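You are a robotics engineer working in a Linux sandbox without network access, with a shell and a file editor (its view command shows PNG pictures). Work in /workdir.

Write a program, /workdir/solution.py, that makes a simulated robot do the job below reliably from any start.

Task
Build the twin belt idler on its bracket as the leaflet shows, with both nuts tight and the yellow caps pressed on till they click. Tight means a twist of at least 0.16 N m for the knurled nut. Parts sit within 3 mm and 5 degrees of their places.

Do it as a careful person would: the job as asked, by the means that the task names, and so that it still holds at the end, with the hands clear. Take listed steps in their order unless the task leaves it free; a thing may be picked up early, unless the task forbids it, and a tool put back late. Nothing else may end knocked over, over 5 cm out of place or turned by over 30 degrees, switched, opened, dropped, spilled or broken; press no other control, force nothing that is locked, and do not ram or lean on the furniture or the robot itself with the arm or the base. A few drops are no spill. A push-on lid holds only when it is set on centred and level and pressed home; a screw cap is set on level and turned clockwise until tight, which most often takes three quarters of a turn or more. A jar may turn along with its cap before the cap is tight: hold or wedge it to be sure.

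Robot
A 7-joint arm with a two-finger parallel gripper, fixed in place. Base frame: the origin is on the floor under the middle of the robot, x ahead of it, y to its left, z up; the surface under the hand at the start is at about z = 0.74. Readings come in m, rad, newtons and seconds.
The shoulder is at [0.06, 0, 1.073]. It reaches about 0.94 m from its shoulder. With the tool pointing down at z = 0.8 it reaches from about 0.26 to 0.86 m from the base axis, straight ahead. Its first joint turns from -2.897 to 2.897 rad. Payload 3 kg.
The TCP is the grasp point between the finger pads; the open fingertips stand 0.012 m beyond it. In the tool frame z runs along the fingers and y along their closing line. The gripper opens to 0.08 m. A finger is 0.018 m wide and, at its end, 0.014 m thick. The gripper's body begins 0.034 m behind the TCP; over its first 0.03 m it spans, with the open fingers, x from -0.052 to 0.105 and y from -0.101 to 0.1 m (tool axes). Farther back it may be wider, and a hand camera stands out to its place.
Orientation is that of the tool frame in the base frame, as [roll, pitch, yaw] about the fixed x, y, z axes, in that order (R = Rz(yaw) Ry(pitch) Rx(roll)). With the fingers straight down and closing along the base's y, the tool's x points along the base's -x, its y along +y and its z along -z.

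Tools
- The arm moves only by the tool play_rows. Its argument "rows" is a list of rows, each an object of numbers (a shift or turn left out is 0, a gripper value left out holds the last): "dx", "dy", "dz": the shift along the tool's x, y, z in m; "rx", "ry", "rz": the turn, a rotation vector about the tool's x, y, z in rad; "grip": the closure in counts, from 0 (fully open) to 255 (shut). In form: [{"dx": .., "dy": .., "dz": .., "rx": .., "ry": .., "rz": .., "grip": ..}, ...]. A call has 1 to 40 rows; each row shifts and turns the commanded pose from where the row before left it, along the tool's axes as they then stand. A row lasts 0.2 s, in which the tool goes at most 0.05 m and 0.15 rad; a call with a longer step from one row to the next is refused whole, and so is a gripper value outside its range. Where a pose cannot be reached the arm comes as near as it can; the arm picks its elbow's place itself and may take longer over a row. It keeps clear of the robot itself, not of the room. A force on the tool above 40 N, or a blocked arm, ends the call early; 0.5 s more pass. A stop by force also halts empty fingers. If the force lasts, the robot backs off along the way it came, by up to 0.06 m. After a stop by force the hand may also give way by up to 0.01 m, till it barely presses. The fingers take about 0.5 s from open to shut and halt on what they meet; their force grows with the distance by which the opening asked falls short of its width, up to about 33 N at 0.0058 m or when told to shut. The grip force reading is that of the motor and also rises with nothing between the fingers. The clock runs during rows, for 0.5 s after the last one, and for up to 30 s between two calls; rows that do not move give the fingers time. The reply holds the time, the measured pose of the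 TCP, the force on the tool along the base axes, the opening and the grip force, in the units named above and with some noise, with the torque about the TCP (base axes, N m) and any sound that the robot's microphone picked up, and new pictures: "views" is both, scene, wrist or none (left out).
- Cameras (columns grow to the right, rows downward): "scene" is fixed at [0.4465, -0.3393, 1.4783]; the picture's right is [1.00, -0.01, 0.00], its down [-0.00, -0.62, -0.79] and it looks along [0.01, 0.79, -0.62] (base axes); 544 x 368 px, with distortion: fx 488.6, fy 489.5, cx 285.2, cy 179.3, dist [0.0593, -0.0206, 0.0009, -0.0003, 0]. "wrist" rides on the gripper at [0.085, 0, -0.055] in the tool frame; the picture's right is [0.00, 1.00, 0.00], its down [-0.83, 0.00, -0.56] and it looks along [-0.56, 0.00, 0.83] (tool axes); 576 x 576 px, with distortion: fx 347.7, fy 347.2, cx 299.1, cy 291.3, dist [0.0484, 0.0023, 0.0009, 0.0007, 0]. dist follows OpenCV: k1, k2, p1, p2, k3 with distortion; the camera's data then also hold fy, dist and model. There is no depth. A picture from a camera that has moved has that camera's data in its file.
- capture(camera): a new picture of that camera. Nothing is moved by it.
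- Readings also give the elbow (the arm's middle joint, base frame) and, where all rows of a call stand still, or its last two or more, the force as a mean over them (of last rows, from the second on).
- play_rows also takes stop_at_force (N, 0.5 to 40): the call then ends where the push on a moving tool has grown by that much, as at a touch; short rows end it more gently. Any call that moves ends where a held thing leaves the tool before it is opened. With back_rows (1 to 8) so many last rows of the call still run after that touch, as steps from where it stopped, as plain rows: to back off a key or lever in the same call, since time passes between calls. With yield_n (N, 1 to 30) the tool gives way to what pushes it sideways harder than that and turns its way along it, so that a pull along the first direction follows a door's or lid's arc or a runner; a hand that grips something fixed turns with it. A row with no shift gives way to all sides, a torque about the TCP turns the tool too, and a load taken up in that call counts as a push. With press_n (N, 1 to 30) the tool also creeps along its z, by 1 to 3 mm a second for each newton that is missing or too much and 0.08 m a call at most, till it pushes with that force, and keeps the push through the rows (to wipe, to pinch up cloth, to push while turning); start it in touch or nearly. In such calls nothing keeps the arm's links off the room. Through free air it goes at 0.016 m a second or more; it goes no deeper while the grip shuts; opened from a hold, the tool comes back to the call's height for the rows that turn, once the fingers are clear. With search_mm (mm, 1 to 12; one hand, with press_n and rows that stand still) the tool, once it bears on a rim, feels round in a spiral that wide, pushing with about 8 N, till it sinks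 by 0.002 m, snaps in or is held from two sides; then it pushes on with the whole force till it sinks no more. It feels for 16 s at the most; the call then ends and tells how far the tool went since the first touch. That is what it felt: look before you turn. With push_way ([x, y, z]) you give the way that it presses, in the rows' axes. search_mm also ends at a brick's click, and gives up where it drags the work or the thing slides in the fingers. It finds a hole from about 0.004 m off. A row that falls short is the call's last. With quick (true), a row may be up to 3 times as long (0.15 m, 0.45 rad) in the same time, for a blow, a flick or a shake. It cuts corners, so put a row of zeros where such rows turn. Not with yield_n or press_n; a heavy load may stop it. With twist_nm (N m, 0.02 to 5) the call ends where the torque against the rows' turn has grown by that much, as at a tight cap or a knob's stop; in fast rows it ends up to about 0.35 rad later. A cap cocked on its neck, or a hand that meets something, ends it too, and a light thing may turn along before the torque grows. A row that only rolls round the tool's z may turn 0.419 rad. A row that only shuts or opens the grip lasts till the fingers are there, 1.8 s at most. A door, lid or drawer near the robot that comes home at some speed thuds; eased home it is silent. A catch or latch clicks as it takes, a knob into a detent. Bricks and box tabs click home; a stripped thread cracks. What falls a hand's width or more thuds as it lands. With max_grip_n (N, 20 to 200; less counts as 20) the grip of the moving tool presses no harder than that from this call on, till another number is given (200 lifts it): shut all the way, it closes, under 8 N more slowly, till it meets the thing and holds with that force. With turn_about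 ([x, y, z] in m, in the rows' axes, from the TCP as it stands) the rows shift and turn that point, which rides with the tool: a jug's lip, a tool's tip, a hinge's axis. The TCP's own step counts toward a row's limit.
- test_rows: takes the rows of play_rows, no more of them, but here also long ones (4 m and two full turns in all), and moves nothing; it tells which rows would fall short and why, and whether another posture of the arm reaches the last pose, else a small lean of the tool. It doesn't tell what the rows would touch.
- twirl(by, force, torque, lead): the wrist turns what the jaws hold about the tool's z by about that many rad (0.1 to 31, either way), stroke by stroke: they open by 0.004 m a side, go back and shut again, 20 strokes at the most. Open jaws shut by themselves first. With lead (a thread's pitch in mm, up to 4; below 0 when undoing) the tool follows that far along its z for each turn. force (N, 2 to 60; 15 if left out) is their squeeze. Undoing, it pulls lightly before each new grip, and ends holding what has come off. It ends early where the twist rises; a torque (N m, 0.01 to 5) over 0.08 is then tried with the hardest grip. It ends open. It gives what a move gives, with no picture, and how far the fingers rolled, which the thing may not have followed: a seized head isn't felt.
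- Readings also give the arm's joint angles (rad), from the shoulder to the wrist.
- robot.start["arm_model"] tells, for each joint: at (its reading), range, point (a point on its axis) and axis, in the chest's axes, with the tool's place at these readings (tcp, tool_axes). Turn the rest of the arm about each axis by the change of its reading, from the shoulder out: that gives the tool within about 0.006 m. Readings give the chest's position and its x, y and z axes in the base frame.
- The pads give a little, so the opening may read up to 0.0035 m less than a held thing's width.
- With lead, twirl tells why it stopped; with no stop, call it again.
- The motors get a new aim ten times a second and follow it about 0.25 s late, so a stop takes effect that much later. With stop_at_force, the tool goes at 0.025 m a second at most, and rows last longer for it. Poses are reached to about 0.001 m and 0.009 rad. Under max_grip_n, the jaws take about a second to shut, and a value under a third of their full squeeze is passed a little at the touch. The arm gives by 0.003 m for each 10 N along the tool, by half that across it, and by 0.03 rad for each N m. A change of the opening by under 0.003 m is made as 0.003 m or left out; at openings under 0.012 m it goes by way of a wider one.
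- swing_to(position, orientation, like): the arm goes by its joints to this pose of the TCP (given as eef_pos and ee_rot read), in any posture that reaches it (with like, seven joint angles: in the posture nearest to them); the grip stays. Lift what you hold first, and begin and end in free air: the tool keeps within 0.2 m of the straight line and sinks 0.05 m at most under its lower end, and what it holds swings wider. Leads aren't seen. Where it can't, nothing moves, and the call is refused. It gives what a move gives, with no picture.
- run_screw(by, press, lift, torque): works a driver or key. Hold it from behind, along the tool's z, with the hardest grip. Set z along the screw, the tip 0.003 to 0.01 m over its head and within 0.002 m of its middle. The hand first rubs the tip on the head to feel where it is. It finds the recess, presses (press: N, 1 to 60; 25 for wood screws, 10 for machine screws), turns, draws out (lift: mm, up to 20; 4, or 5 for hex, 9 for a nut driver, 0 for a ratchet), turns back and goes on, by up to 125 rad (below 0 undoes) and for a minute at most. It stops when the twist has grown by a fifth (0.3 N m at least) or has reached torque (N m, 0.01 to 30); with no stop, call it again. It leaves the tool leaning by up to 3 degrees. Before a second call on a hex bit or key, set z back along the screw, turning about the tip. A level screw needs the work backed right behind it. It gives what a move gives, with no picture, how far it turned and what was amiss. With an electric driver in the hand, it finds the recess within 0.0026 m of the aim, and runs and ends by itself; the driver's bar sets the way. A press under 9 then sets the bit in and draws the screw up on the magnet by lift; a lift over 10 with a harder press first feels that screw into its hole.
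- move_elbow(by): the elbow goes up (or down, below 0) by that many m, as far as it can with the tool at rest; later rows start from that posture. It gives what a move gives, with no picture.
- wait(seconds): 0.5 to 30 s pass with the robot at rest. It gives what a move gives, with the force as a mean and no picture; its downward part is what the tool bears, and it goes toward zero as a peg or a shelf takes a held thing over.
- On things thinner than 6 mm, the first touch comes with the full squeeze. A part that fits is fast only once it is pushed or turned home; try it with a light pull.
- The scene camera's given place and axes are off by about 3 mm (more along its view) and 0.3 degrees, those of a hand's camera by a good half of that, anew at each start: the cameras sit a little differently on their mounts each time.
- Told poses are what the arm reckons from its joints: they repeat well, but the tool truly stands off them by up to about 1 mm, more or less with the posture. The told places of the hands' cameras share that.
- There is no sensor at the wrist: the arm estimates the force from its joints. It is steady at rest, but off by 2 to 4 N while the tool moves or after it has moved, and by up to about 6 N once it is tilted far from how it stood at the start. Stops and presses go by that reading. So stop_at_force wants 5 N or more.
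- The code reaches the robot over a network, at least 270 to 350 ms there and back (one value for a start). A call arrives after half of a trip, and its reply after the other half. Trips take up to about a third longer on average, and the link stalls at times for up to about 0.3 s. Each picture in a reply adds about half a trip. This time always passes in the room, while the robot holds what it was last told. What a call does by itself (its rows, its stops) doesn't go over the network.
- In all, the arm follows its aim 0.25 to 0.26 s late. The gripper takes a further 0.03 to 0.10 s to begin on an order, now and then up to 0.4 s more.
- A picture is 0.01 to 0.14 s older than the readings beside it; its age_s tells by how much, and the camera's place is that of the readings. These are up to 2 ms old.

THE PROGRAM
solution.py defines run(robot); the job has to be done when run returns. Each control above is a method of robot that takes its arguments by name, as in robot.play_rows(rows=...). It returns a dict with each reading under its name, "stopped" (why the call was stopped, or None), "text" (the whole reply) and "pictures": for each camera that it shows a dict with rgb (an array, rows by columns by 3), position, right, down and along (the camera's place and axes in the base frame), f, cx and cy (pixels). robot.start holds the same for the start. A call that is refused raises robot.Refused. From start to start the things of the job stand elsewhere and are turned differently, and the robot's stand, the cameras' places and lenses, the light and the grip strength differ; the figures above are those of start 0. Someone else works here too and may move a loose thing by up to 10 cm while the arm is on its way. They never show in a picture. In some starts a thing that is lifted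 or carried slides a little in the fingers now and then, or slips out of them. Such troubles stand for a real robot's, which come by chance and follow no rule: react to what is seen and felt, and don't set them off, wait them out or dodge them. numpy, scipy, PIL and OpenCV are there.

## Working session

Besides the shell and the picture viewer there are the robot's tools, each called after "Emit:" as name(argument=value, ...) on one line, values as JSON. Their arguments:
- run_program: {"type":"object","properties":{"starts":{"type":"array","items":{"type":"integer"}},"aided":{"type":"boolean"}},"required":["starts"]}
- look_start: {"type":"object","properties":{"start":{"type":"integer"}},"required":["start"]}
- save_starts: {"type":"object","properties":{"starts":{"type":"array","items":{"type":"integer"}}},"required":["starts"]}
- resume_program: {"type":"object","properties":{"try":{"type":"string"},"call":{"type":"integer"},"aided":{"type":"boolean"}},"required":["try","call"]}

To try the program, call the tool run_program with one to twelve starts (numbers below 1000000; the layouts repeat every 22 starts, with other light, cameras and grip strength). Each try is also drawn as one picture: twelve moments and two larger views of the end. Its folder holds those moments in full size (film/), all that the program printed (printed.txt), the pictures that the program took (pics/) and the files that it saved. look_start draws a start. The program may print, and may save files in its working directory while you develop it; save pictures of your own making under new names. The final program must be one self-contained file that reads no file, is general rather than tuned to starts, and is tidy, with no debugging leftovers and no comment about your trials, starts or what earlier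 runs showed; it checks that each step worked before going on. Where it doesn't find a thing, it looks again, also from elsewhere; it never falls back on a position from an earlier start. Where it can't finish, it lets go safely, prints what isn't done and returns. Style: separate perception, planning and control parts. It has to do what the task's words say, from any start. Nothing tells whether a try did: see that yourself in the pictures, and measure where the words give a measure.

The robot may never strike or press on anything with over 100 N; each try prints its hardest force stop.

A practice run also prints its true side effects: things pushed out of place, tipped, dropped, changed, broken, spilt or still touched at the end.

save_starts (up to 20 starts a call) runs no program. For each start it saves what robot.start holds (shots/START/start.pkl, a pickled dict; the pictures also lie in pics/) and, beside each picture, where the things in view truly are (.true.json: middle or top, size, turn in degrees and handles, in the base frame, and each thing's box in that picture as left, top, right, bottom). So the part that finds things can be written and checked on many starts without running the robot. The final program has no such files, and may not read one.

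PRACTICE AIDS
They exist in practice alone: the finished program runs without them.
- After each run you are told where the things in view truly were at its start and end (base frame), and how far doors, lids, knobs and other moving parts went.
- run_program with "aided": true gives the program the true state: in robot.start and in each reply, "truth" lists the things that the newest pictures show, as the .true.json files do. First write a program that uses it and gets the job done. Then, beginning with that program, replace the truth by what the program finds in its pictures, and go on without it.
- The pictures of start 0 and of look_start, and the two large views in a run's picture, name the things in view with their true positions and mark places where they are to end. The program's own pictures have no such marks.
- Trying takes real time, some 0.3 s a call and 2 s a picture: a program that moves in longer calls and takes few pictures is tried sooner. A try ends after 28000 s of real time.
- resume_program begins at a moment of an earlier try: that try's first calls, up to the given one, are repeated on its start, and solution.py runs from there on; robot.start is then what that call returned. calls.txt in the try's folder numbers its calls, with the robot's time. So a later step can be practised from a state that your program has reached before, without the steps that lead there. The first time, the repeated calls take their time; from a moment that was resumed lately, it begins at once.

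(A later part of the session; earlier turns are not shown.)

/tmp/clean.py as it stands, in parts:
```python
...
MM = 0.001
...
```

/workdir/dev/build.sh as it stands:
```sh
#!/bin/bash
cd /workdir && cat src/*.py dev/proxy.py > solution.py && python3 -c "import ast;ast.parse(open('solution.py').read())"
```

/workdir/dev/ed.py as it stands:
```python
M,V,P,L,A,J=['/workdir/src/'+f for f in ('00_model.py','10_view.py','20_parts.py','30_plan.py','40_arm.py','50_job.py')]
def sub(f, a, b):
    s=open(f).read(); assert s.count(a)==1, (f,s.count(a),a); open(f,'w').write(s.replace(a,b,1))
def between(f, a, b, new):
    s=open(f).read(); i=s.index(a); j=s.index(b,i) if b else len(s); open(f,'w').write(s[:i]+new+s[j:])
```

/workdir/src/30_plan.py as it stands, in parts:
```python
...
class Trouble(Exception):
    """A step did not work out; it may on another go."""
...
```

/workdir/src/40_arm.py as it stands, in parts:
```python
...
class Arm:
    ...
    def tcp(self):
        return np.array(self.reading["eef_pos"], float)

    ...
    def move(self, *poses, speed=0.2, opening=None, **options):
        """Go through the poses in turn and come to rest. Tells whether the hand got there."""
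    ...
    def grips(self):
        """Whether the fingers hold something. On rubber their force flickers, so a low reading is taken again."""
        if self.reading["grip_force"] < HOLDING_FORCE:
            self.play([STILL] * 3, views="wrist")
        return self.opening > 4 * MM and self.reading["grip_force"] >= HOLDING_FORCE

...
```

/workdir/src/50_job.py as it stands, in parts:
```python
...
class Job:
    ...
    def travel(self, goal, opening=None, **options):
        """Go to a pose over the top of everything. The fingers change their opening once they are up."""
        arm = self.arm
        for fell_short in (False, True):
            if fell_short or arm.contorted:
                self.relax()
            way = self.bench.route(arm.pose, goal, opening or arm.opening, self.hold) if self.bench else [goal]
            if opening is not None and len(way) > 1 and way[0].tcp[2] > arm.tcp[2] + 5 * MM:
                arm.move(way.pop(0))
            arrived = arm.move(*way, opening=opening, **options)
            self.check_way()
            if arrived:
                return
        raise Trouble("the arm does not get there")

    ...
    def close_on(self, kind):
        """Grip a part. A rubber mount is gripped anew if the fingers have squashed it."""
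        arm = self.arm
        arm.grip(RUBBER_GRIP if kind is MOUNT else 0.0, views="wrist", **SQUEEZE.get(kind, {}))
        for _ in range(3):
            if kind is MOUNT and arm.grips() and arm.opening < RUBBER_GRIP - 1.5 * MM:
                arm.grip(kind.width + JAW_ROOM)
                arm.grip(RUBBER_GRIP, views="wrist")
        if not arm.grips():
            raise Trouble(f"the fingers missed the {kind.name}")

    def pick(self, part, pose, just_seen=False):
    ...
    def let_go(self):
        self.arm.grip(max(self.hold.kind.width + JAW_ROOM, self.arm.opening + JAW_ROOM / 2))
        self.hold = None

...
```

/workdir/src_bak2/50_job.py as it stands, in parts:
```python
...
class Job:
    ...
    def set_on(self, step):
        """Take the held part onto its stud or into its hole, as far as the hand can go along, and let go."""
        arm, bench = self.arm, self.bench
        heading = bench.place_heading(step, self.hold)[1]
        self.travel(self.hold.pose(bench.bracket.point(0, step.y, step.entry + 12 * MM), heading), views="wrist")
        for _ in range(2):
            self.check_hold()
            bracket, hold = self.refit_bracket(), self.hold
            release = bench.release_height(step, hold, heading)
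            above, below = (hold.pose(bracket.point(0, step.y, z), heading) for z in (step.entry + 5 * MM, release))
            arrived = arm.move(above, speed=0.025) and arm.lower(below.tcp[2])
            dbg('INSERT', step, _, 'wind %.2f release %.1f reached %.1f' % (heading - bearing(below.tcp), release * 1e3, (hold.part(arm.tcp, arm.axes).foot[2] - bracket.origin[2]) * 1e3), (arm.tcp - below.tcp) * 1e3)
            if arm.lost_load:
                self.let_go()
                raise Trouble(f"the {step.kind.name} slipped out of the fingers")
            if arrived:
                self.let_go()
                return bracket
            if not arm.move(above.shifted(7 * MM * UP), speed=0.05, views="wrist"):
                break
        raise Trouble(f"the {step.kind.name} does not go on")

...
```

Emit:
resume_program(try="026_start204", call=52)

```text
start 204: the program ran to its end; ended at 195 s after 4 calls; force stops 0; side effects: none; picture: runs/029_start204/film.png
truly, at the start (base frame, m): spacer ring middle [0.109, 0.694, 0.753], turned -22.0 degrees; ball bearing middle [0.132, 0.771, 0.753], turned -22.0 degrees; ball bearing middle [0.247, 0.724, 0.753], turned -22.0 degrees; distance tube middle [0.22, 0.649, 0.755], turned -22.0 degrees; plain pulley middle [0.692, 0.451, 0.764], turned -50.0 degrees; dust shield middle [0.629, 0.398, 0.753], turned -50.0 degrees; rubber mount middle [0.207, 0.827, 0.758], turned -22.0 degrees; mount liner middle [0.811, 0.328, 0.761], turned -50.0 degrees; spacer ring middle [0.165, 0.671, 0.753], turned -22.0 degrees; ball bearing middle [0.19, 0.748, 0.753], turned -22.0 degrees; ball bearing middle [0.304, 0.7, 0.753], turned -22.0 degrees; distance tube middle [0.271, 0.628, 0.755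], turned -22.0 degrees; ribbed pulley middle [0.75, 0.382, 0.764], turned -50.0 degrees; dust shield middle [0.684, 0.333, 0.753], turned -50.0 degrees; rubber mount middle [0.291, 0.793, 0.758], turned -22.0 degrees; mount liner middle [0.765, 0.29, 0.761], turned -50.0 degrees
truly, at the end (base frame, m): spacer ring middle [0.109, 0.694, 0.753], turned -23.0 degrees; ball bearing middle [0.133, 0.771, 0.753], turned -22.0 degrees; ball bearing middle [0.247, 0.724, 0.753], turned -23.0 degrees; distance tube middle [0.22, 0.649, 0.755], turned -23.0 degrees; plain pulley middle [0.692, 0.451, 0.764], turned -50.0 degrees; rubber mount middle [0.422, 0.625, 0.76], turned -71.0 degrees; mount liner middle [0.811, 0.328, 0.761], turned -50.0 degrees; spacer ring middle [0.165, 0.671, 0.753], turned -23.0 degrees; ball bearing middle [0.19, 0.748, 0.753], turned -23.0 degrees; ball bearing middle [0.304, 0.7, 0.753], turned -23.0 degrees; distance tube middle [0.271, 0.627, 0.755], turned -23.0 degrees; ribbed pulley middle [0.75, 0.382, 0.764], turned -50.0 degrees; dust shield middle [0.684, 0.333, 0.753], turned -50.0 degrees; rubber mount middle [0.555, 0.493, 0.76], turned 50.0 degrees; mount liner middle [0.765, 0.29, 0.761], turned -50.0 degrees; thread cap middle [0.682, 0.22, 0.755], turned -50.0 degrees
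[0.157, 1.023, 0.278, 1.37, -0.71, 0.22, -2.663]
```

```bash
cd /workdir; cut -c1-200 runs/029_*/log.txt
```

```text
  #1 t179/1 3  [0.6623, 0.4146, 0.8735] F [-3.8, 0.6, 1.9] T -0.16 q7 -0.271 w 0.0799 0.1 
  #2 t183/2 11  [0.4561, 0.272, 1.0731] F [-3.2, 1.3, 0.7] T -0.04 q7 -0.525 w 0.0799 0.1 
  #3 t188/4 0 {'position': [0.4557429933674193, 0.27163851567956027, 1.073], 'orientation': [-3.141592653589793, 0.0, -2.5400517388803987], 'like': [0.6015409147093947, 0.0, 0.0, 2.1, 0.0, 1.0, 0.0]} 
RELAX [0.604, -0.204, -0.003, 2.295, 0.0, 1.045, -0.003]
  #4 t195/6 30 {'views': 'wrist'} [0.8096, 0.3257, 0.8291] F [-2.5, 1.1, 0.3] T -0.19 q7 -2.663 w 0.0799 0.1 
```

```bash
cd /workdir/dev && python3 - <<'E'
from ed import *
sub(J,"""            if not arm.grips():
                raise Trouble(f"the {step.kind.name} slipped out of the fingers")
""","""            if arm.lost_load:
                self.let_go()
                raise Trouble(f"the {step.kind.name} slipped out of the fingers")
""")
sub(J,"""            if opening is not None and len(way) > 1 and way[0].tcp[2] > arm.tcp[2] + 5 * MM:
                arm.move(way.pop(0))
            arrived = arm.move(*way, opening=opening, **options)
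""","""            rise_first = opening is not None and len(way) > 1 and way[0].tcp[2] > arm.tcp[2] + 5 * MM
            arrived = (not rise_first or arm.move(way.pop(0))) and arm.move(*way, opening=opening, **options)
""")
E
cd ..; dev/build.sh
```

```text
(no output)
```

Emit:
run_program(starts=[204,212,213,214,215,216,217,218,219,220,221,222])

```text
start 204: the program ran to its end; ended at 269 s after 72 calls; force stops 0; side effects: none; picture: runs/030_start204/film.png
truly, at the start (base frame, m): spacer ring middle [0.109, 0.694, 0.753], turned -22.0 degrees; ball bearing middle [0.132, 0.771, 0.753], turned -22.0 degrees; ball bearing middle [0.247, 0.724, 0.753], turned -22.0 degrees; distance tube middle [0.22, 0.649, 0.755], turned -22.0 degrees; plain pulley middle [0.692, 0.451, 0.764], turned -50.0 degrees; dust shield middle [0.629, 0.398, 0.753], turned -50.0 degrees; rubber mount middle [0.207, 0.827, 0.758], turned -22.0 degrees; mount liner middle [0.811, 0.328, 0.761], turned -50.0 degrees; spacer ring middle [0.165, 0.671, 0.753], turned -22.0 degrees; ball bearing middle [0.19, 0.748, 0.753], turned -22.0 degrees; ball bearing middle [0.304, 0.7, 0.753], turned -22.0 degrees; distance tube middle [0.271, 0.628, 0.755], turned -22.0 degrees; ribbed pulley middle [0.75, 0.382, 0.764], turned -50.0 degrees; dust shield middle [0.684, 0.333, 0.753], turned -50.0 degrees; rubber mount middle [0.291, 0.793, 0.758], turned -22.0 degrees; mount liner middle [0.765, 0.29, 0.761], turned -50.0 degrees
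truly, at the end (base frame, m): spacer ring middle [0.109, 0.694, 0.753], turned -22.0 degrees; ball bearing middle [0.247, 0.724, 0.753], turned -22.0 degrees; distance tube middle [0.22, 0.648, 0.755], turned -23.0 degrees; plain pulley middle [0.692, 0.451, 0.764], turned -50.0 degrees; dust shield middle [0.629, 0.398, 0.753], turned -50.0 degrees; rubber mount middle [0.422, 0.625, 0.76], turned -73.0 degrees; mount liner middle [0.422, 0.625, 0.766], turned -42.0 degrees; ball bearing middle [0.304, 0.7, 0.753], turned -22.0 degrees; distance tube middle [0.271, 0.627, 0.755], turned -23.0 degrees; ribbed pulley middle [0.75, 0.382, 0.764], turned -50.0 degrees; dust shield middle [0.684, 0.333, 0.753], turned -50.0 degrees; rubber mount middle [0.554, 0.492, 0.76], turned -35.0 degrees; mount liner middle [0.312, 0.223, 0.753], turned -93.0 degrees; knurled nut middle [0.565, 0.359, 0.754], turned -50.0 degrees; thread cap middle [0.647, 0.262, 0.755], turned -50.0 degrees; knurled nut middle [0.606, 0.31, 0.754], turned -50.0 degrees
right liner: the liner slipped out of the fingers
right liner: the liner slipped out of the fingers
Stopped: row 1 steps farther than a row can; nothing moved. Not fitted: right liner, left spacer, right spacer, left bearing, right bearing, left tube, right tube, left plain pulley, right ribbed pulley, left bearing, right bearing, left shield, right shield, left nut, right nut, left cap, right cap.
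^
Refused: row 1 steps farther than a row can; nothing moved

start 212: the program ran to its end; ended at 743 s after 289 calls; force stops 0; side effects: none; picture: runs/030_start212/film.png
truly, at the start (base frame, m): spacer ring middle [0.112, 0.68, 0.753], turned -32.0 degrees; ball bearing middle [0.148, 0.752, 0.753], turned -32.0 degrees; ball bearing middle [0.253, 0.686, 0.753], turned -32.0 degrees; distance tube middle [0.213, 0.616, 0.755], turned -32.0 degrees; plain pulley middle [0.673, 0.397, 0.764], turned -57.0 degrees; dust shield middle [0.605, 0.352, 0.753], turned -57.0 degrees; rubber mount middle [0.231, 0.794, 0.758], turned -32.0 degrees; mount liner middle [0.777, 0.261, 0.761], turned -57.0 degrees; spacer ring middle [0.162, 0.648, 0.753], turned -32.0 degrees; ball bearing middle [0.2, 0.719, 0.753], turned -32.0 degrees; ball bearing middle [0.305, 0.652, 0.753], turned -32.0 degrees; distance tube middle [0.26, 0.586, 0.755], turned -32.0 degrees; ribbed pulley middle [0.723, 0.322, 0.764], turned -57.0 degrees; dust shield middle [0.651, 0.281, 0.753], turned -57.0 degrees; mount liner middle [0.726, 0.228, 0.761], turned -57.0 degrees; knurled nut middle [0.536, 0.322, 0.754], turned -57.0 degrees
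truly, at the end (base frame, m): plain pulley middle [0.458, 0.589, 0.789], turned -34.0 degrees; dust shield middle [0.517, 0.529, 0.811], turned -41.0 degrees; rubber mount middle [0.421, 0.625, 0.76], turned -83.0 degrees; mount liner middle [0.421, 0.625, 0.766], turned -46.0 degrees; ribbed pulley middle [0.517, 0.529, 0.789], turned -33.0 degrees; dust shield middle [0.458, 0.588, 0.811], turned -26.0 degrees; rubber mount middle [0.554, 0.492, 0.76], turned -39.0 degrees; mount liner middle [0.554, 0.493, 0.766], turned -19.0 degrees; knurled nut middle [0.517, 0.529, 0.823], turned -39.0 degrees; thread cap middle [0.517, 0.529, 0.836], turned -29.0 degrees; knurled nut middle [0.458, 0.589, 0.823], turned -25.0 degrees; thread cap middle [0.458, 0.589, 0.836], turned -17.0 degrees; idler bracket middle [0.487, 0.559, 0.793], turned -45.0 degrees; idler leaflet middle [0.681, 0.674, 0.873], turned -42.0 degrees; pulley parts board middle [0.652, 0.287, 0.75], turned -57.0 degrees; bearing parts board middle [0.224, 0.698, 0.744], turned -32.0 degrees
The idler is built: both nuts are tight and both caps have clicked.

start 213: the program ran to its end; ended at 866 s after 308 calls; force stops 0; side effects: none; picture: runs/030_start213/film.png
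truly, at the start (base frame, m): spacer ring middle [0.117, 0.709, 0.753], turned -35.0 degrees; ball bearing middle [0.155, 0.779, 0.753], turned -35.0 degrees; ball bearing middle [0.257, 0.709, 0.753], turned -35.0 degrees; distance tube middle [0.215, 0.641, 0.755], turned -35.0 degrees; plain pulley middle [0.705, 0.409, 0.764], turned -46.0 degrees; dust shield middle [0.647, 0.351, 0.753], turned -46.0 degrees; rubber mount middle [0.24, 0.818, 0.758], turned -35.0 degrees; mount liner middle [0.833, 0.296, 0.761], turned -46.0 degrees; spacer ring middle [0.166, 0.675, 0.753], turned -35.0 degrees; ball bearing middle [0.206, 0.744, 0.753], turned -35.0 degrees; ball bearing middle [0.308, 0.673, 0.753], turned -35.0 degrees; distance tube middle [0.26, 0.609, 0.755], turned -35.0 degrees; ribbed pulley middle [0.768, 0.344, 0.764], turned -46.0 degrees; dust shield middle [0.706, 0.291, 0.753], turned -46.0 degrees; rubber mount middle [0.314, 0.767, 0.758], turned -35.0 degrees; mount liner middle [0.79, 0.254, 0.761], turned -46.0 degrees
truly, at the end (base frame, m): plain pulley middle [0.458, 0.588, 0.789], turned -18.0 degrees; dust shield middle [0.517, 0.529, 0.811], turned -28.0 degrees; rubber mount middle [0.421, 0.625, 0.76], turned -86.0 degrees; mount liner middle [0.421, 0.625, 0.766], turned -36.0 degrees; ribbed pulley middle [0.517, 0.529, 0.789], turned -23.0 degrees; dust shield middle [0.458, 0.589, 0.811], turned -14.0 degrees; rubber mount middle [0.553, 0.492, 0.76], turned -44.0 degrees; mount liner middle [0.553, 0.492, 0.766], turned -14.0 degrees; knurled nut middle [0.517, 0.529, 0.823], turned -26.0 degrees; thread cap middle [0.517, 0.529, 0.836], turned -17.0 degrees; knurled nut middle [0.458, 0.589, 0.823], turned -5.0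 degrees; thread cap middle [0.458, 0.589, 0.836], turned 7.0 degrees; idler bracket middle [0.487, 0.559, 0.793], turned -45.0 degrees; idler leaflet middle [0.599, 0.744, 0.873], turned -46.0 degrees; pulley parts board middle [0.705, 0.297, 0.75], turned -46.0 degrees; bearing parts board middle [0.229, 0.722, 0.744], turned -35.0 degrees
left nut: the nut slipped out of the fingers
left cap: the cap slipped out of the fingers
The idler is built: both nuts are tight and both caps have clicked.

start 214: the program ran to its end; ended at 1878 s after 421 calls; force stops 0; side effects: none; picture: runs/030_start214/film.png
truly, at the start (base frame, m): spacer ring middle [0.119, 0.708, 0.753], turned -26.0 degrees; ball bearing middle [0.147, 0.783, 0.753], turned -26.0 degrees; ball bearing middle [0.259, 0.728, 0.753], turned -26.0 degrees; distance tube middle [0.227, 0.655, 0.755], turned -26.0 degrees; plain pulley middle [0.645, 0.386, 0.764], turned -34.0 degrees; dust shield middle [0.599, 0.319, 0.753], turned -34.0 degrees; rubber mount middle [0.225, 0.834, 0.758], turned -26.0 degrees; mount liner middle [0.792, 0.3, 0.761], turned -34.0 degrees; spacer ring middle [0.173, 0.681, 0.753], turned -26.0 degrees; ball bearing middle [0.203, 0.756, 0.753], turned -26.0 degrees; ball bearing middle [0.314, 0.701, 0.753], turned -26.0 degrees; distance tube middle [0.276, 0.631, 0.755], turned -26.0 degrees; ribbed pulley middle [0.72, 0.335, 0.764], turned -34.0 degrees; dust shield middle [0.669, 0.271, 0.753], turned -34.0 degrees; rubber mount middle [0.306, 0.794, 0.758], turned -26.0 degrees; mount liner middle [0.758, 0.251, 0.761], turned -34.0 degrees
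truly, at the end (base frame, m): plain pulley middle [0.458, 0.589, 0.789], turned -12.0 degrees; dust shield middle [0.517, 0.529, 0.811], turned -16.0 degrees; rubber mount middle [0.554, 0.492, 0.76], turned 130.0 degrees; mount liner middle [0.422, 0.625, 0.766], turned -25.0 degrees; ribbed pulley middle [0.517, 0.529, 0.789], turned -12.0 degrees; dust shield middle [0.458, 0.589, 0.811], turned -2.0 degrees; rubber mount middle [0.422, 0.626, 0.76], turned -75.0 degrees; mount liner middle [0.554, 0.493, 0.766], turned 2.0 degrees; knurled nut middle [0.517, 0.529, 0.823], turned -14.0 degrees; thread cap middle [0.517, 0.529, 0.836], turned -2.0 degrees; knurled nut middle [0.458, 0.589, 0.823], turned -1.0 degrees; thread cap middle [0.458, 0.589, 0.836], turned 7.0 degrees; idler bracket middle [0.488, 0.559, 0.793], turned -45.0 degrees; idler leaflet middle [0.658, 0.74, 0.873], turned -53.0 degrees; pulley parts board middle [0.667, 0.277, 0.75], turned -34.0 degrees; bearing parts board middle [0.228, 0.738, 0.744], turned -26.0 degrees
left rubber mount: the rubber mount is not on its seat
The idler is built: both nuts are tight and both caps have clicked.

start 215: the program ran to its end; ended at 725 s after 290 calls; force stops 0; side effects: none; picture: runs/030_start215/film.png
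truly, at the start (base frame, m): spacer ring middle [0.117, 0.704, 0.753], turned -24.0 degrees; ball bearing middle [0.142, 0.78, 0.753], turned -24.0 degrees; ball bearing middle [0.255, 0.729, 0.753], turned -24.0 degrees; distance tube middle [0.226, 0.655, 0.755], turned -24.0 degrees; plain pulley middle [0.691, 0.44, 0.764], turned -45.0 degrees; dust shield middle [0.633, 0.382, 0.753], turned -45.0 degrees; rubber mount middle [0.219, 0.833, 0.758], turned -24.0 degrees; mount liner middle [0.819, 0.328, 0.761], turned -45.0 degrees; spacer ring middle [0.171, 0.679, 0.753], turned -24.0 degrees; ball bearing middle [0.199, 0.755, 0.753], turned -24.0 degrees; ball bearing middle [0.312, 0.704, 0.753], turned -24.0 degrees; distance tube middle [0.276, 0.632, 0.755], turned -24.0 degrees; ribbed pulley middle [0.754, 0.376, 0.764], turned -45.0 degrees; dust shield middle [0.693, 0.322, 0.753], turned -45.0 degrees; rubber mount middle [0.301, 0.796, 0.758], turned -24.0 degrees; mount liner middle [0.777, 0.286, 0.761], turned -45.0 degrees
truly, at the end (base frame, m): plain pulley middle [0.458, 0.589, 0.789], turned -24.0 degrees; dust shield middle [0.517, 0.529, 0.811], turned -30.0 degrees; rubber mount middle [0.421, 0.626, 0.76], turned -78.0 degrees; mount liner middle [0.421, 0.625, 0.766], turned -38.0 degrees; ribbed pulley middle [0.517, 0.529, 0.789], turned -25.0 degrees; dust shield middle [0.458, 0.589, 0.811], turned -17.0 degrees; rubber mount middle [0.553, 0.492, 0.76], turned -35.0 degrees; mount liner middle [0.553, 0.492, 0.766], turned -12.0 degrees; knurled nut middle [0.517, 0.529, 0.823], turned -30.0 degrees; thread cap middle [0.517, 0.529, 0.836], turned -18.0 degrees; knurled nut middle [0.458, 0.589, 0.823], turned -18.0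 degrees; thread cap middle [0.458, 0.589, 0.836], turned -8.0 degrees; idler bracket middle [0.488, 0.559, 0.793], turned -45.0 degrees; idler leaflet middle [0.59, 0.799, 0.873], turned -46.0 degrees; pulley parts board middle [0.692, 0.329, 0.75], turned -45.0 degrees; bearing parts board middle [0.225, 0.737, 0.744], turned -24.0 degrees
The idler is built: both nuts are tight and both caps have clicked.

start 216: the program ran to its end; ended at 731 s after 281 calls; force stops 0; side effects: none; picture: runs/030_start216/film.png
truly, at the start (base frame, m): spacer ring middle [0.089, 0.785, 0.753], turned -65.0 degrees; ball bearing middle [0.158, 0.826, 0.753], turned -65.0 degrees; ball bearing middle [0.21, 0.713, 0.753], turned -65.0 degrees; distance tube middle [0.139, 0.676, 0.755], turned -65.0 degrees; plain pulley middle [0.699, 0.379, 0.764], turned -67.0 degrees; dust shield middle [0.624, 0.346, 0.753], turned -67.0 degrees; rubber mount middle [0.251, 0.816, 0.758], turned -65.0 degrees; mount liner middle [0.778, 0.228, 0.761], turned -67.0 degrees; spacer ring middle [0.114, 0.731, 0.753], turned -65.0 degrees; ball bearing middle [0.184, 0.77, 0.753], turned -65.0 degrees; ball bearing middle [0.236, 0.657, 0.753], turned -65.0 degrees; distance tube middle [0.162, 0.626, 0.755], turned -65.0 degrees; ribbed pulley middle [0.735, 0.297, 0.764], turned -67.0 degrees; dust shield middle [0.658, 0.268, 0.753], turned -67.0 degrees; rubber mount middle [0.289, 0.734, 0.758], turned -65.0 degrees; mount liner middle [0.723, 0.204, 0.761], turned -67.0 degrees
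truly, at the end (base frame, m): plain pulley middle [0.458, 0.588, 0.789], turned -41.0 degrees; dust shield middle [0.458, 0.588, 0.811], turned -42.0 degrees; rubber mount middle [0.422, 0.625, 0.76], turned -115.0 degrees; mount liner middle [0.422, 0.625, 0.766], turned -53.0 degrees; ribbed pulley middle [0.517, 0.529, 0.789], turned -41.0 degrees; dust shield middle [0.517, 0.528, 0.811], turned -42.0 degrees; rubber mount middle [0.554, 0.492, 0.76], turned -77.0 degrees; mount liner middle [0.554, 0.491, 0.766], turned -28.0 degrees; knurled nut middle [0.458, 0.588, 0.823], turned -44.0 degrees; thread cap middle [0.518, 0.528, 0.836], turned -39.0 degrees; knurled nut middle [0.518, 0.528, 0.823], turned -45.0 degrees; thread cap middle [0.458, 0.588, 0.836], turned -27.0 degrees; idler bracket middle [0.488, 0.558, 0.793], turned -45.0 degrees; idler leaflet middle [0.635, 0.781, 0.873], turned -42.0 degrees; pulley parts board middle [0.66, 0.275, 0.75], turned -67.0 degrees; bearing parts board middle [0.192, 0.739, 0.744], turned -65.0 degrees
The idler is built: both nuts are tight and both caps have clicked.

start 217: the program ran to its end; ended at 742 s after 283 calls; force stops 0; side effects: none; picture: runs/030_start217/film.png
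truly, at the start (base frame, m): spacer ring middle [0.105, 0.665, 0.753], turned -18.0 degrees; ball bearing middle [0.122, 0.744, 0.753], turned -18.0 degrees; ball bearing middle [0.24, 0.706, 0.753], turned -18.0 degrees; distance tube middle [0.219, 0.628, 0.755], turned -18.0 degrees; plain pulley middle [0.649, 0.427, 0.764], turned -48.0 degrees; dust shield middle [0.588, 0.373, 0.753], turned -48.0 degrees; rubber mount middle [0.192, 0.805, 0.758], turned -18.0 degrees; mount liner middle [0.772, 0.309, 0.761], turned -48.0 degrees; spacer ring middle [0.162, 0.647, 0.753], turned -18.0 degrees; ball bearing middle [0.181, 0.725, 0.753], turned -18.0 degrees; ball bearing middle [0.299, 0.687, 0.753], turned -18.0 degrees; distance tube middle [0.271, 0.611, 0.755], turned -18.0 degrees; ribbed pulley middle [0.709, 0.36, 0.764], turned -48.0 degrees; dust shield middle [0.645, 0.309, 0.753], turned -48.0 degrees; rubber mount middle [0.278, 0.777, 0.758], turned -18.0 degrees; mount liner middle [0.727, 0.269, 0.761], turned -48.0 degrees
truly, at the end (base frame, m): plain pulley middle [0.458, 0.589, 0.789], turned -29.0 degrees; dust shield middle [0.517, 0.529, 0.811], turned -33.0 degrees; rubber mount middle [0.421, 0.625, 0.76], turned -73.0 degrees; mount liner middle [0.421, 0.625, 0.766], turned -40.0 degrees; ribbed pulley middle [0.517, 0.529, 0.789], turned -25.0 degrees; dust shield middle [0.458, 0.589, 0.811], turned -20.0 degrees; rubber mount middle [0.554, 0.492, 0.76], turned -30.0 degrees; mount liner middle [0.553, 0.493, 0.766], turned -15.0 degrees; knurled nut middle [0.517, 0.529, 0.823], turned -35.0 degrees; thread cap middle [0.517, 0.529, 0.836], turned -22.0 degrees; knurled nut middle [0.458, 0.589, 0.823], turned -21.0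 degrees; thread cap middle [0.458, 0.589, 0.836], turned -11.0 degrees; idler bracket middle [0.487, 0.559, 0.793], turned -45.0 degrees; idler leaflet middle [0.694, 0.646, 0.873], turned -46.0 degrees; pulley parts board middle [0.645, 0.316, 0.75], turned -48.0 degrees; bearing parts board middle [0.209, 0.71, 0.744], turned -18.0 degrees
right ribbed pulley: the ribbed pulley slipped out of the fingers
The idler is built: both nuts are tight and both caps have clicked.

start 218: the program ran to its end; ended at 757 s after 287 calls; force stops 0; side effects: none; picture: runs/030_start218/film.png
truly, at the start (base frame, m): spacer ring middle [0.124, 0.684, 0.753], turned -28.0 degrees; ball bearing middle [0.154, 0.759, 0.753], turned -28.0 degrees; ball bearing middle [0.264, 0.7, 0.753], turned -28.0 degrees; distance tube middle [0.23, 0.628, 0.755], turned -28.0 degrees; plain pulley middle [0.708, 0.391, 0.764], turned -59.0 degrees; dust shield middle [0.638, 0.349, 0.753], turned -59.0 degrees; rubber mount middle [0.235, 0.807, 0.758], turned -28.0 degrees; mount liner middle [0.806, 0.251, 0.761], turned -59.0 degrees; spacer ring middle [0.177, 0.656, 0.753], turned -28.0 degrees; ball bearing middle [0.318, 0.671, 0.753], turned -28.0 degrees; distance tube middle [0.278, 0.602, 0.755], turned -28.0 degrees; ribbed pulley middle [0.754, 0.314, 0.764], turned -59.0 degrees; dust shield middle [0.681, 0.276, 0.753], turned -59.0 degrees; rubber mount middle [0.314, 0.764, 0.758], turned -28.0 degrees; mount liner middle [0.754, 0.22, 0.761], turned -59.0 degrees; knurled nut middle [0.568, 0.321, 0.754], turned -59.0 degrees
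truly, at the end (base frame, m): plain pulley middle [0.459, 0.587, 0.789], turned -35.0 degrees; dust shield middle [0.518, 0.528, 0.811], turned -41.0 degrees; rubber mount middle [0.422, 0.625, 0.76], turned -87.0 degrees; mount liner middle [0.422, 0.624, 0.766], turned -50.0 degrees; ribbed pulley middle [0.518, 0.528, 0.789], turned -34.0 degrees; dust shield middle [0.459, 0.588, 0.811], turned -27.0 degrees; rubber mount middle [0.554, 0.491, 0.76], turned -38.0 degrees; mount liner middle [0.554, 0.491, 0.766], turned -22.0 degrees; knurled nut middle [0.518, 0.528, 0.823], turned -43.0 degrees; thread cap middle [0.518, 0.528, 0.836], turned -32.0 degrees; knurled nut middle [0.459, 0.588, 0.823], turned -29.0 degrees; thread cap middle [0.459, 0.588, 0.836], turned -19.0 degrees; idler bracket middle [0.488, 0.558, 0.793], turned -45.0 degrees; idler leaflet middle [0.632, 0.755, 0.873], turned -55.0 degrees; pulley parts board middle [0.682, 0.282, 0.75], turned -59.0 degrees; bearing parts board middle [0.234, 0.711, 0.744], turned -28.0 degrees
The idler is built: both nuts are tight and both caps have clicked.

start 219: the program ran to its end; ended at 814 s after 293 calls; force stops 0; side effects: none; picture: runs/030_start219/film.png
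truly, at the start (base frame, m): spacer ring middle [0.061, 0.699, 0.753], turned -46.0 degrees; ball bearing middle [0.113, 0.761, 0.753], turned -46.0 degrees; ball bearing middle [0.199, 0.672, 0.753], turned -46.0 degrees; distance tube middle [0.144, 0.613, 0.755], turned -46.0 degrees; plain pulley middle [0.73, 0.437, 0.764], turned -43.0 degrees; dust shield middle [0.674, 0.376, 0.753], turned -43.0 degrees; rubber mount middle [0.204, 0.782, 0.758], turned -46.0 degrees; mount liner middle [0.863, 0.33, 0.761], turned -43.0 degrees; spacer ring middle [0.102, 0.656, 0.753], turned -46.0 degrees; ball bearing middle [0.156, 0.716, 0.753], turned -46.0 degrees; ball bearing middle [0.242, 0.627, 0.753], turned -46.0 degrees; distance tube middle [0.182, 0.574, 0.755], turned -46.0 degrees; ribbed pulley middle [0.796, 0.376, 0.764], turned -43.0 degrees; dust shield middle [0.736, 0.319, 0.753], turned -43.0 degrees; rubber mount middle [0.266, 0.717, 0.758], turned -46.0 degrees; mount liner middle [0.822, 0.286, 0.761], turned -43.0 degrees
truly, at the end (base frame, m): spacer ring middle [0.458, 0.588, 0.767], turned -81.0 degrees; plain pulley middle [0.458, 0.588, 0.789], turned -20.0 degrees; dust shield middle [0.517, 0.529, 0.811], turned -25.0 degrees; rubber mount middle [0.421, 0.625, 0.76], turned -100.0 degrees; mount liner middle [0.421, 0.625, 0.766], turned -34.0 degrees; spacer ring middle [0.517, 0.529, 0.767], turned -84.0 degrees; ribbed pulley middle [0.517, 0.529, 0.789], turned -21.0 degrees; dust shield middle [0.458, 0.588, 0.811], turned -13.0 degrees; rubber mount middle [0.553, 0.492, 0.76], turned -59.0 degrees; mount liner middle [0.553, 0.492, 0.766], turned -7.0 degrees; knurled nut middle [0.517, 0.529, 0.823], turned -25.0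 degrees; thread cap middle [0.517, 0.529, 0.836], turned -14.0 degrees; knurled nut middle [0.458, 0.588, 0.823], turned -12.0 degrees; thread cap middle [0.458, 0.588, 0.836], turned -3.0 degrees; idler bracket middle [0.487, 0.559, 0.793], turned -45.0 degrees; idler leaflet middle [0.568, 0.751, 0.873], turned -53.0 degrees
left bearing: the bearing is no longer where it was
The idler is built: both nuts are tight and both caps have clicked.

start 220: the program ran to its end; ended at 711 s after 275 calls; force stops 0; side effects: none; picture: runs/030_start220/film.png
truly, at the start (base frame, m): spacer ring middle [0.086, 0.781, 0.753], turned -63.0 degrees; ball bearing middle [0.154, 0.824, 0.753], turned -63.0 degrees; ball bearing middle [0.209, 0.713, 0.753], turned -63.0 degrees; distance tube middle [0.139, 0.674, 0.755], turned -63.0 degrees; plain pulley middle [0.732, 0.394, 0.764], turned -69.0 degrees; dust shield middle [0.655, 0.364, 0.753], turned -69.0 degrees; rubber mount middle [0.247, 0.817, 0.758], turned -63.0 degrees; mount liner middle [0.805, 0.24, 0.761], turned -69.0 degrees; spacer ring middle [0.113, 0.727, 0.753], turned -63.0 degrees; ball bearing middle [0.181, 0.769, 0.753], turned -63.0 degrees; ball bearing middle [0.237, 0.658, 0.753], turned -63.0 degrees; distance tube middle [0.164, 0.625, 0.755], turned -63.0 degrees; ribbed pulley middle [0.765, 0.31, 0.764], turned -69.0 degrees; dust shield middle [0.686, 0.284, 0.753], turned -69.0 degrees; rubber mount middle [0.287, 0.736, 0.758], turned -63.0 degrees; mount liner middle [0.749, 0.218, 0.761], turned -69.0 degrees
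truly, at the end (base frame, m): plain pulley middle [0.458, 0.588, 0.789], turned -43.0 degrees; dust shield middle [0.458, 0.588, 0.811], turned -44.0 degrees; rubber mount middle [0.421, 0.625, 0.76], turned -115.0 degrees; mount liner middle [0.421, 0.625, 0.766], turned -55.0 degrees; ribbed pulley middle [0.517, 0.529, 0.789], turned -42.0 degrees; dust shield middle [0.517, 0.529, 0.811], turned -44.0 degrees; rubber mount middle [0.554, 0.492, 0.76], turned -73.0 degrees; mount liner middle [0.554, 0.492, 0.766], turned -30.0 degrees; knurled nut middle [0.458, 0.588, 0.823], turned -47.0 degrees; thread cap middle [0.517, 0.529, 0.836], turned -43.0 degrees; knurled nut middle [0.517, 0.529, 0.823], turned -48.0 degrees; thread cap middle [0.458, 0.588, 0.836], turned -30.0 degrees; idler bracket middle [0.488, 0.558, 0.793], turned -45.0 degrees; idler leaflet middle [0.624, 0.783, 0.873], turned -48.0 degrees; pulley parts board middle [0.688, 0.291, 0.75], turned -69.0 degrees; bearing parts board middle [0.191, 0.739, 0.744], turned -63.0 degrees
The idler is built: both nuts are tight and both caps have clicked.

start 221: the program ran to its end; ended at 3296 s after 517 calls; force stops 0; side effects: none; picture: runs/030_start221/film.png
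truly, at the start (base frame, m): spacer ring middle [0.103, 0.747, 0.753], turned -44.0 degrees; ball bearing middle [0.153, 0.81, 0.753], turned -44.0 degrees; ball bearing middle [0.242, 0.725, 0.753], turned -44.0 degrees; distance tube middle [0.19, 0.664, 0.755], turned -44.0 degrees; plain pulley middle [0.646, 0.423, 0.764], turned -46.0 degrees; dust shield middle [0.586, 0.366, 0.753], turned -46.0 degrees; rubber mount middle [0.243, 0.835, 0.758], turned -44.0 degrees; mount liner middle [0.772, 0.308, 0.761], turned -46.0 degrees; spacer ring middle [0.147, 0.706, 0.753], turned -44.0 degrees; ball bearing middle [0.198, 0.768, 0.753], turned -44.0 degrees; ball bearing middle [0.287, 0.682, 0.753], turned -44.0 degrees; distance tube middle [0.23, 0.626, 0.755], turned -44.0 degrees; ribbed pulley middle [0.708, 0.358, 0.764], turned -46.0 degrees; dust shield middle [0.645, 0.305, 0.753], turned -46.0 degrees; rubber mount middle [0.308, 0.773, 0.758], turned -44.0 degrees; mount liner middle [0.728, 0.267, 0.761], turned -46.0 degrees
truly, at the end (base frame, m): plain pulley middle [0.459, 0.588, 0.789], turned -26.0 degrees; dust shield middle [0.517, 0.528, 0.811], turned -32.0 degrees; rubber mount middle [0.422, 0.625, 0.76], turned -99.0 degrees; mount liner middle [0.422, 0.625, 0.766], turned -39.0 degrees; ribbed pulley middle [0.518, 0.529, 0.789], turned -25.0 degrees; dust shield middle [0.458, 0.588, 0.811], turned -18.0 degrees; rubber mount middle [0.554, 0.491, 0.76], turned -51.0 degrees; mount liner middle [0.554, 0.492, 0.766], turned -9.0 degrees; knurled nut middle [0.517, 0.529, 0.823], turned -33.0 degrees; thread cap middle [0.517, 0.529, 0.836], turned -19.0 degrees; knurled nut middle [0.458, 0.588, 0.823], turned -20.0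 degrees; thread cap middle [0.458, 0.588, 0.836], turned -8.0 degrees; idler bracket middle [0.488, 0.558, 0.793], turned -45.0 degrees; idler leaflet middle [0.726, 0.604, 0.873], turned -39.0 degrees; pulley parts board middle [0.645, 0.311, 0.75], turned -46.0 degrees; bearing parts board middle [0.217, 0.743, 0.744], turned -44.0 degrees
right rubber mount: the rubber mount is no longer where it was
left plain pulley: the plain pulley is no longer where it was
right ribbed pulley: no ribbed pulley has been seen
left shield: no shield has been seen
right shield: no shield has been seen
The idler is built: both nuts are tight and both caps have clicked.

start 222: the program ran to its end; ended at 695 s after 274 calls; force stops 0; side effects: none; picture: runs/030_start222/film.png
truly, at the start (base frame, m): spacer ring middle [0.116, 0.685, 0.753], turned -13.0 degrees; ball bearing middle [0.126, 0.764, 0.753], turned -13.0 degrees; ball bearing middle [0.247, 0.737, 0.753], turned -13.0 degrees; distance tube middle [0.233, 0.658, 0.755], turned -13.0 degrees; plain pulley middle [0.724, 0.422, 0.764], turned -64.0 degrees; dust shield middle [0.651, 0.386, 0.753], turned -64.0 degrees; rubber mount middle [0.19, 0.832, 0.758], turned -13.0 degrees; mount liner middle [0.809, 0.274, 0.761], turned -64.0 degrees; spacer ring middle [0.174, 0.671, 0.753], turned -13.0 degrees; ball bearing middle [0.186, 0.751, 0.753], turned -13.0 degrees; ball bearing middle [0.307, 0.723, 0.753], turned -13.0 degrees; distance tube middle [0.286, 0.646, 0.755], turned -13.0 degrees; ribbed pulley middle [0.764, 0.341, 0.764], turned -64.0 degrees; dust shield middle [0.688, 0.31, 0.753], turned -64.0 degrees; rubber mount middle [0.278, 0.812, 0.758], turned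 -13.0 degrees; mount liner middle [0.755, 0.248, 0.761], turned -64.0 degrees
truly, at the end (base frame, m): plain pulley middle [0.459, 0.588, 0.789], turned -41.0 degrees; dust shield middle [0.458, 0.588, 0.811], turned -41.0 degrees; rubber mount middle [0.422, 0.625, 0.76], turned -70.0 degrees; mount liner middle [0.422, 0.625, 0.766], turned -53.0 degrees; ribbed pulley middle [0.517, 0.529, 0.789], turned -41.0 degrees; dust shield middle [0.518, 0.529, 0.811], turned -42.0 degrees; rubber mount middle [0.554, 0.492, 0.76], turned -23.0 degrees; mount liner middle [0.554, 0.492, 0.766], turned -23.0 degrees; knurled nut middle [0.458, 0.588, 0.823], turned -44.0 degrees; thread cap middle [0.518, 0.529, 0.836], turned -40.0 degrees; knurled nut middle [0.518, 0.529, 0.823], turned -45.0 degrees; thread cap middle [0.458, 0.588, 0.836], turned -27.0 degrees; idler bracket middle [0.488, 0.558, 0.793], turned -45.0 degrees; idler leaflet middle [0.727, 0.666, 0.873], turned -44.0 degrees; pulley parts board middle [0.689, 0.316, 0.75], turned -64.0 degrees; bearing parts board middle [0.215, 0.739, 0.744], turned -13.0 degrees
The idler is built: both nuts are tight and both caps have clicked.
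```

```bash
cd /workdir; sed -n '/TAKE right liner/,$p' runs/030_start204/log.txt | grep -v "^lower\|^refit" | sed 's/ F \[[^]]*\] T [-0-9.]*//; s/{.views.: .wrist.}//' | cut -c1-215 | head -64
```

```text
TAKE right liner [0.7645 0.2881 0.7481]
  #37 t112/117 16  [0.7621, 0.2865, 0.8283] q7 -2.484 w 0.0338 0.1 
hover [1.5739 0.8548 0.0563] 0.79
  #38 t114/118 5  [0.7637, 0.2877, 0.8078] q7 -2.454 w 0.0338 0.0 
  #39 t116/119 9 {'stop_at_force': 8} [0.7638, 0.2883, 0.7777] q7 -2.423 w 0.0338 0.2 
  #40 t118/120 2  [0.7639, 0.2882, 0.7777] q7 -2.423 w 0.0211 31.8 
hold liner d [-0.1451 -0.0045 -0.1244] score 0.77 px 0.7
  #41 t120/123 15  [0.7549, 0.296, 0.8862] q7 -2.541 w 0.0 24.6 ['stopped in row 4: the held thing left the tool; the commanded pose is now the measured one']
TROUBLE the liner slipped out of the fingers
  #42 t121/124 2  [0.7548, 0.2962, 0.8863] q7 -2.543 w 0.034 0.1 
  #43 t128/127 29  [0.6955, 0.2058, 0.9401] q7 -0.124 w 0.0799 0.0 
  #44 t130/128 4  [0.6889, 0.2674, 0.9] q7 -0.042 w 0.0799 0.1 
  #45 t132/130 4  [0.6489, 0.3159, 0.9399] q7 0.059 w 0.0799 0.2 
ROUND liner [0.7549 0.296  0.7401] (array([0.8135, 0.2321, 0.7499]), 'tilt 1.29 score 0.69')
  #46 t155/168 7  [0.7451, 0.148, 0.9396] q7 -0.143 w 0.0799 0.0 
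  #47 t157/170 4  [0.7446, 0.2111, 0.9003] q7 -0.052 w 0.0799 0.0 
  #48 t158/172 4  [0.7093, 0.263, 0.9399] q7 0.044 w 0.0799 0.0 
ROUND liner [0.8135 0.2321 0.7401] (array([0.8139, 0.2322, 0.7489]), 'tilt 1.28 score 0.68')
RESCUE
  #49 t188/213 14  [0.8083, 0.2378, 0.8091] q7 1.236 w 0.0335 0.0 
hover [ 1.0971 -0.8856  0.1755] 0.85
  #50 t190/214 4  [0.8093, 0.2376, 0.7881] q7 1.244 w 0.0335 0.0 
  #51 t193/215 9 {'stop_at_force': 8} [0.8097, 0.2378, 0.7598] q7 1.257 w 0.0335 0.1 
  #52 t195/217 2  [0.8098, 0.2378, 0.7599] q7 1.257 w 0.0213 32.3 
PARK Pose(tcp=array([0.3569, 0.4789, 0.765 ]), heading=np.float64(6.699075980809778), lean=np.float64(0.9)) 0.9238219918733203
  #53 t204/225 40 {'views': 'none'} [0.4027, 0.4541, 0.8788] q7 -0.86 w 0.0213 32.5 
  #54 t206/227 9  [0.3571, 0.4786, 0.7798] q7 -0.426 w 0.0211 32.5 
  #55 t208/229 6 {'stop_at_force': 8} [0.357, 0.4787, 0.7647] q7 -0.401 w 0.0211 31.9 
  #56 t210/229 2  [0.357, 0.4787, 0.7647] q7 -0.401 w 0.0342 0.1 
  #57 t212/230 5  [0.3568, 0.4789, 0.8704] q7 -0.621 w 0.0342 0.1 
  #58 t214/231 8  [0.3122, 0.4087, 1.0731] q7 -1.339 w 0.0342 0.0 
  #59 t217/232 0 {'position': [0.3130578141475459, 0.4078746654290581, 1.073], 'orientation': [-3.141592653589793, 0.0, -2.126102838023061], 'like': [1.0154898155667322, 0.0, 0.0, 2.1, 0.0, 1.0, 0.0]} [0.313, 0.4078
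RELAX [0.963, -0.201, 0.051, 2.292, 0.01, 1.052, -0.009]
  #60 t219/234 6  [0.3599, 0.3712, 0.94] q7 -0.124 w 0.0801 0.0 
  #61 t221/236 4  [0.3188, 0.4178, 0.8999] q7 0.003 w 0.0801 0.1 
  #62 t223/238 4  [0.2592, 0.4335, 0.9403] q7 0.119 w 0.0801 0.1 
ROUND liner [0.357  0.4787 0.7401] (array([0.362 , 0.4812, 0.7523]), 'tilt 0.00 score 0.85')
TAKE right liner [0.362  0.4812 0.7401]
  #63 t252/303 29  [0.3606, 0.4801, 0.8206] q7 -0.855 w 0.0342 0.0 
hover [ 0.8778  0.3688 -0.0933] 0.91
  #64 t254/304 5  [0.3612, 0.4798, 0.8] q7 -0.782 w 0.0342 0.0 
  #65 t257/305 9 {'stop_at_force': 8} [0.3611, 0.48, 0.7703] q7 -0.707 w 0.0342 0.0 
  #66 t258/307 2  [0.3611, 0.48, 0.7702] q7 -0.71 w 0.0211 32.0 
hold liner d [-0.1713  0.0516 -0.2507] score 0.90 px 1.1
  #67 t260/309 5  [0.3619, 0.4808, 0.8863] q7 -1.271 w 0.0211 32.1 
  #68 t263/312 8  [0.3147, 0.4073, 1.0733] q7 -2.311 w 0.0211 32.1 
  #69 t266/314 0 {'position': [0.315069231590556, 0.406619831163955, 1.073], 'orientation': [-3.141592653589793, 0.0, -2.1310418851560113], 'like': [1.010550768433782, 0.0, 0.0, 2.1, 0.0, 1.0, 0.0]} [0.3341, 0.4001,
TROUBLE the liner slipped out of the fingers
  #70 t268/315 2  [0.3341, 0.4004, 1.0706] q7 -0.597 w 0.034 0.0 
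Traceback (most recent call last):
  File "solution.py", line 1724, in run
    _run(_P)
    ~~~~^^^^
  File "solution.py", line 1694, in run
    job.withdraw()
    ~~~~~~~~~~~~^^
  File "solution.py", line 1681, in withdraw
    self.arm.move(self.arm.pose.at_height(max(self.arm.tcp[2], FREE_AIR_Z)))
    ~~~~~~~~~~~~~^^^^^^^^^^^^^^^^^^^^^^^^^^^^^^^^^^^^^^^^^^^^^^^^^^^^^^^^^^^
  File "solution.py", line 1221, in move
    if not self.play(rows + [STILL] * 2, **(dict(options, views="none") if steps else options)):
           ~~~~~~~~~^^^^^^^^^^^^^^^^^^^^^^^^^^^^^^^^^^^^^^^^^^^^^^^^^^^^^^^^^^^^^^^^^^^^^^^^^^^
  File "solution.py", line 1192, in play
    self.reading = self.robot.play_rows(rows=rows, **options)
```

```bash
cd /workdir; grep -v "^  #\|^refit" runs/030_start214/log.txt | cut -c1-170 | sed -n '3,24p'; grep -c ROUND runs/030_start214/log.txt; grep -v "^  #\|^refit\|^lower" runs/030_start214/log.txt | grep -n "RESCUE\|TAKE.*mount" | head; echo; grep  "^calib\|^survey" runs/030_start221/log.txt | cut -c1-1150; grep "^TAKE\|^TROUBLE" runs/030_start221/log.txt | cut -c1-80 | sed -n '1,6p;13,26p'
```

```text
TAKE left rubber mount [0.2255 0.8354 0.7497]
hover [ 1.6536 -1.3354  0.148 ] 0.85
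lower 0.6 []
hold rubber mount d [0.3667 0.7707 0.36  ] score 0.55 px 3.2
hold rubber mount d [-3.6099 -0.0748  1.6008] score 0.74 px 3.5
SLID
lower 7.6 []
lower 6.4 [0.003]
lower 4.3 []
lower 4.1 [0.003]
lower -2.0 []
INSERT left rubber mount 0 wind 5.68 release -12.0 reached -14.0 [-0.836   0.7116 -2.0231]
SEAT left rubber mount [-0.1672  0.1822  0.9334] 0.27
OVER left rubber mount [-0.1243  0.4569  0.4801] 0.34
TROUBLE the rubber mount is not on its seat
OVER left rubber mount [-0.1498  0.2919 -2.8027] 0.33
ROUND rubber mount [0.359  0.5973 0.7416] (array([0.2647, 0.5664, 0.757 ]), 'tilt 0.95 score 0.25')
ROUND rubber mount [0.319  0.6071 0.7416] (array([0.4213, 0.6309, 0.7746]), 'tilt 1.16 score 0.64')
ROUND rubber mount [0.4213 0.6309 0.7416] (array([0.415 , 0.6215, 0.7804]), 'tilt 2.53 score 0.53')
ROUND rubber mount [0.4611 0.5241 0.7416] (array([0.4163, 0.627 , 0.7742]), 'tilt 1.01 score 0.58')
ROUND rubber mount [0.4163 0.627  0.7416] (array([0.415 , 0.6216, 0.7802]), 'tilt 2.51 score 0.54')
ROUND rubber mount [0.3739 0.7358 0.7416] (array([0.399 , 0.6494, 0.7607]), 'tilt 1.27 score 0.27')
27
3:TAKE left rubber mount [0.2255 0.8354 0.7497]
38:RESCUE
43:RESCUE
48:TAKE left rubber mount [0.3066 0.796  0.7497]
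54:TAKE right rubber mount [0.3636 0.4853 0.7416]

calib [ 1.493  -1.8349  0.6952 -2.9761  2.8266 -1.8953] Bracket(origin=array([0.4877, 0.5584, 0.7625]), yaw=np.float64(0.7840996435400751)) 0.15469581354355127 Leaflet(foot=array([0.6678, 0.5358, 0.7405]), yaw=np.float64(0.8888193986597349))
survey Leaflet(foot=array([0.6674, 0.5327, 0.7405]), yaw=np.float64(0.8713661061397916)) [('spacer', [0.146, 0.705, 0.748], 0.87), ('cap', [0.612, 0.232, 0.749], 0.85), ('bearing', [0.152, 0.81, 0.748], 0.85), ('spacer', [0.103, 0.747, 0.748], 0.84), ('bearing', [0.197, 0.768, 0.748], 0.83), ('bearing', [0.287, 0.682, 0.748], 0.83), ('rubber mount', [0.307, 0.773, 0.748], 0.82), ('bearing', [0.242, 0.725, 0.748], 0.82), ('rubber mount', [0.242, 0.835, 0.748], 0.81), ('cap', [0.65, 0.192, 0.748], 0.81), ('plain pulley', [0.708, 0.357, 0.748], 0.8), ('liner', [0.728, 0.266, 0.748], 0.78), ('liner', [0.772, 0.308, 0.749], 0.71), ('plain pulley', [0.646, 0.422, 0.749], 0.65), ('tube', [0.19, 0.664, 0.749], 0.57), ('tube', [0.23, 0.626, 0.748], 0.54), ('rubber mount', [0.565, 0.277, 0.748], 0.49)]
survey Leaflet(foot=array([0.6674, 0.5327, 0.7405]), yaw=np.float64(0.8713661061397916)) [('spacer', [0.146, 0.705, 0.749], 0.88), ('spacer', [0.103, 0.747, 0.749], 0.84), ('bearing', [0.287, 0.682, 0.748], 0.84), ('cap', [0.612, 0.232, 0.748], 0.84), ('rubber mount', [0.307, 0.773, 0.748], 0.83), ('bearing', [0.197, 0.767, 0.749], 0.83), ('bearing', [0.242, 0.725, 0.749], 0.82), ('rubber mount', [0.242, 0.835, 0.749], 0.82), ('bearing', [0.152, 0.81, 0.749], 0.81), ('plain pulley', [0.708, 0.357, 0.748], 0.8), ('cap', [0.65, 0.192, 0.748], 0.8), ('liner', [0.728, 0.266, 0.748], 0.76), ('liner', [0.772, 0.308, 0.749], 0.73), ('tube', [0.19, 0.664, 0.749], 0.65), ('plain pulley', [0.646, 0.422, 0.749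], 0.64), ('nut', [0.569, 0.278, 0.749], 0.63), ('tube', [0.23, 0.626, 0.749], 0.6), ('nut', [0.524, 0.324, 0.749], 0.53), ('tube', [0.641, 0.304, 0.749], 0.5)]
survey Leaflet(foot=array([0.6674, 0.5327, 0.7405]), yaw=np.float64(0.8713661061397916)) [('spacer', [0.146, 0.705, 0.749], 0.86), ('spacer', [0.103, 0.746, 0.749], 0.84), ('bearing', [0.242, 0.725, 0.749], 0.82), ('rubber mount', [0.307, 0.773, 0.749], 0.82), ('bearing', [0.287, 0.682, 0.749], 0.82), ('rubber mount', [0.242, 0.835, 0.748], 0.81), ('bearing', [0.197, 0.767, 0.749], 0.81), ('cap', [0.612, 0.232, 0.749], 0.81), ('plain pulley', [0.708, 0.357, 0.748], 0.8), ('bearing', [0.152, 0.81, 0.749], 0.78), ('cap', [0.649, 0.192, 0.749], 0.77), ('liner', [0.728, 0.266, 0.749], 0.73), ('liner', [0.772, 0.308, 0.749], 0.71), ('nut', [0.569, 0.278, 0.749], 0.7), ('plain pulley', [0.646, 0.422, 0.749], 0.68), ('tube', [0.19, 0.664, 0.749], 0.67), ('nut', [0.524, 0.324, 0.749], 0.67), ('tube', [0.23, 0.626, 0.749], 0.63)]
TAKE left rubber mount [0.2424 0.8347 0.7484]
TAKE right rubber mount [0.3073 0.7725 0.7488]
TROUBLE the rubber mount is no longer where it was
TAKE right rubber mount [0.231  0.7932 0.7485]
TAKE left liner [0.7716 0.3077 0.7489]
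TAKE right liner [0.7281 0.2663 0.7487]
TAKE left plain pulley [0.7079 0.3574 0.7483]
TROUBLE the plain pulley is no longer where it was
TAKE left plain pulley [0.6457 0.4224 0.7486]
TROUBLE no ribbed pulley has been seen
TAKE right ribbed pulley [0.7081 0.3576 0.7485]
TAKE left bearing [0.2423 0.7245 0.7486]
TAKE right bearing [0.2872 0.6817 0.7485]
TROUBLE no shield has been seen
TAKE left shield [0.6439 0.3036 0.7485]
TROUBLE no shield has been seen
TAKE right shield [0.5862 0.365  0.7485]
TAKE left nut [0.5685 0.2775 0.7487]
TAKE right nut [0.5245 0.3238 0.7485]
TAKE left cap [0.6492 0.1921 0.749 ]
```

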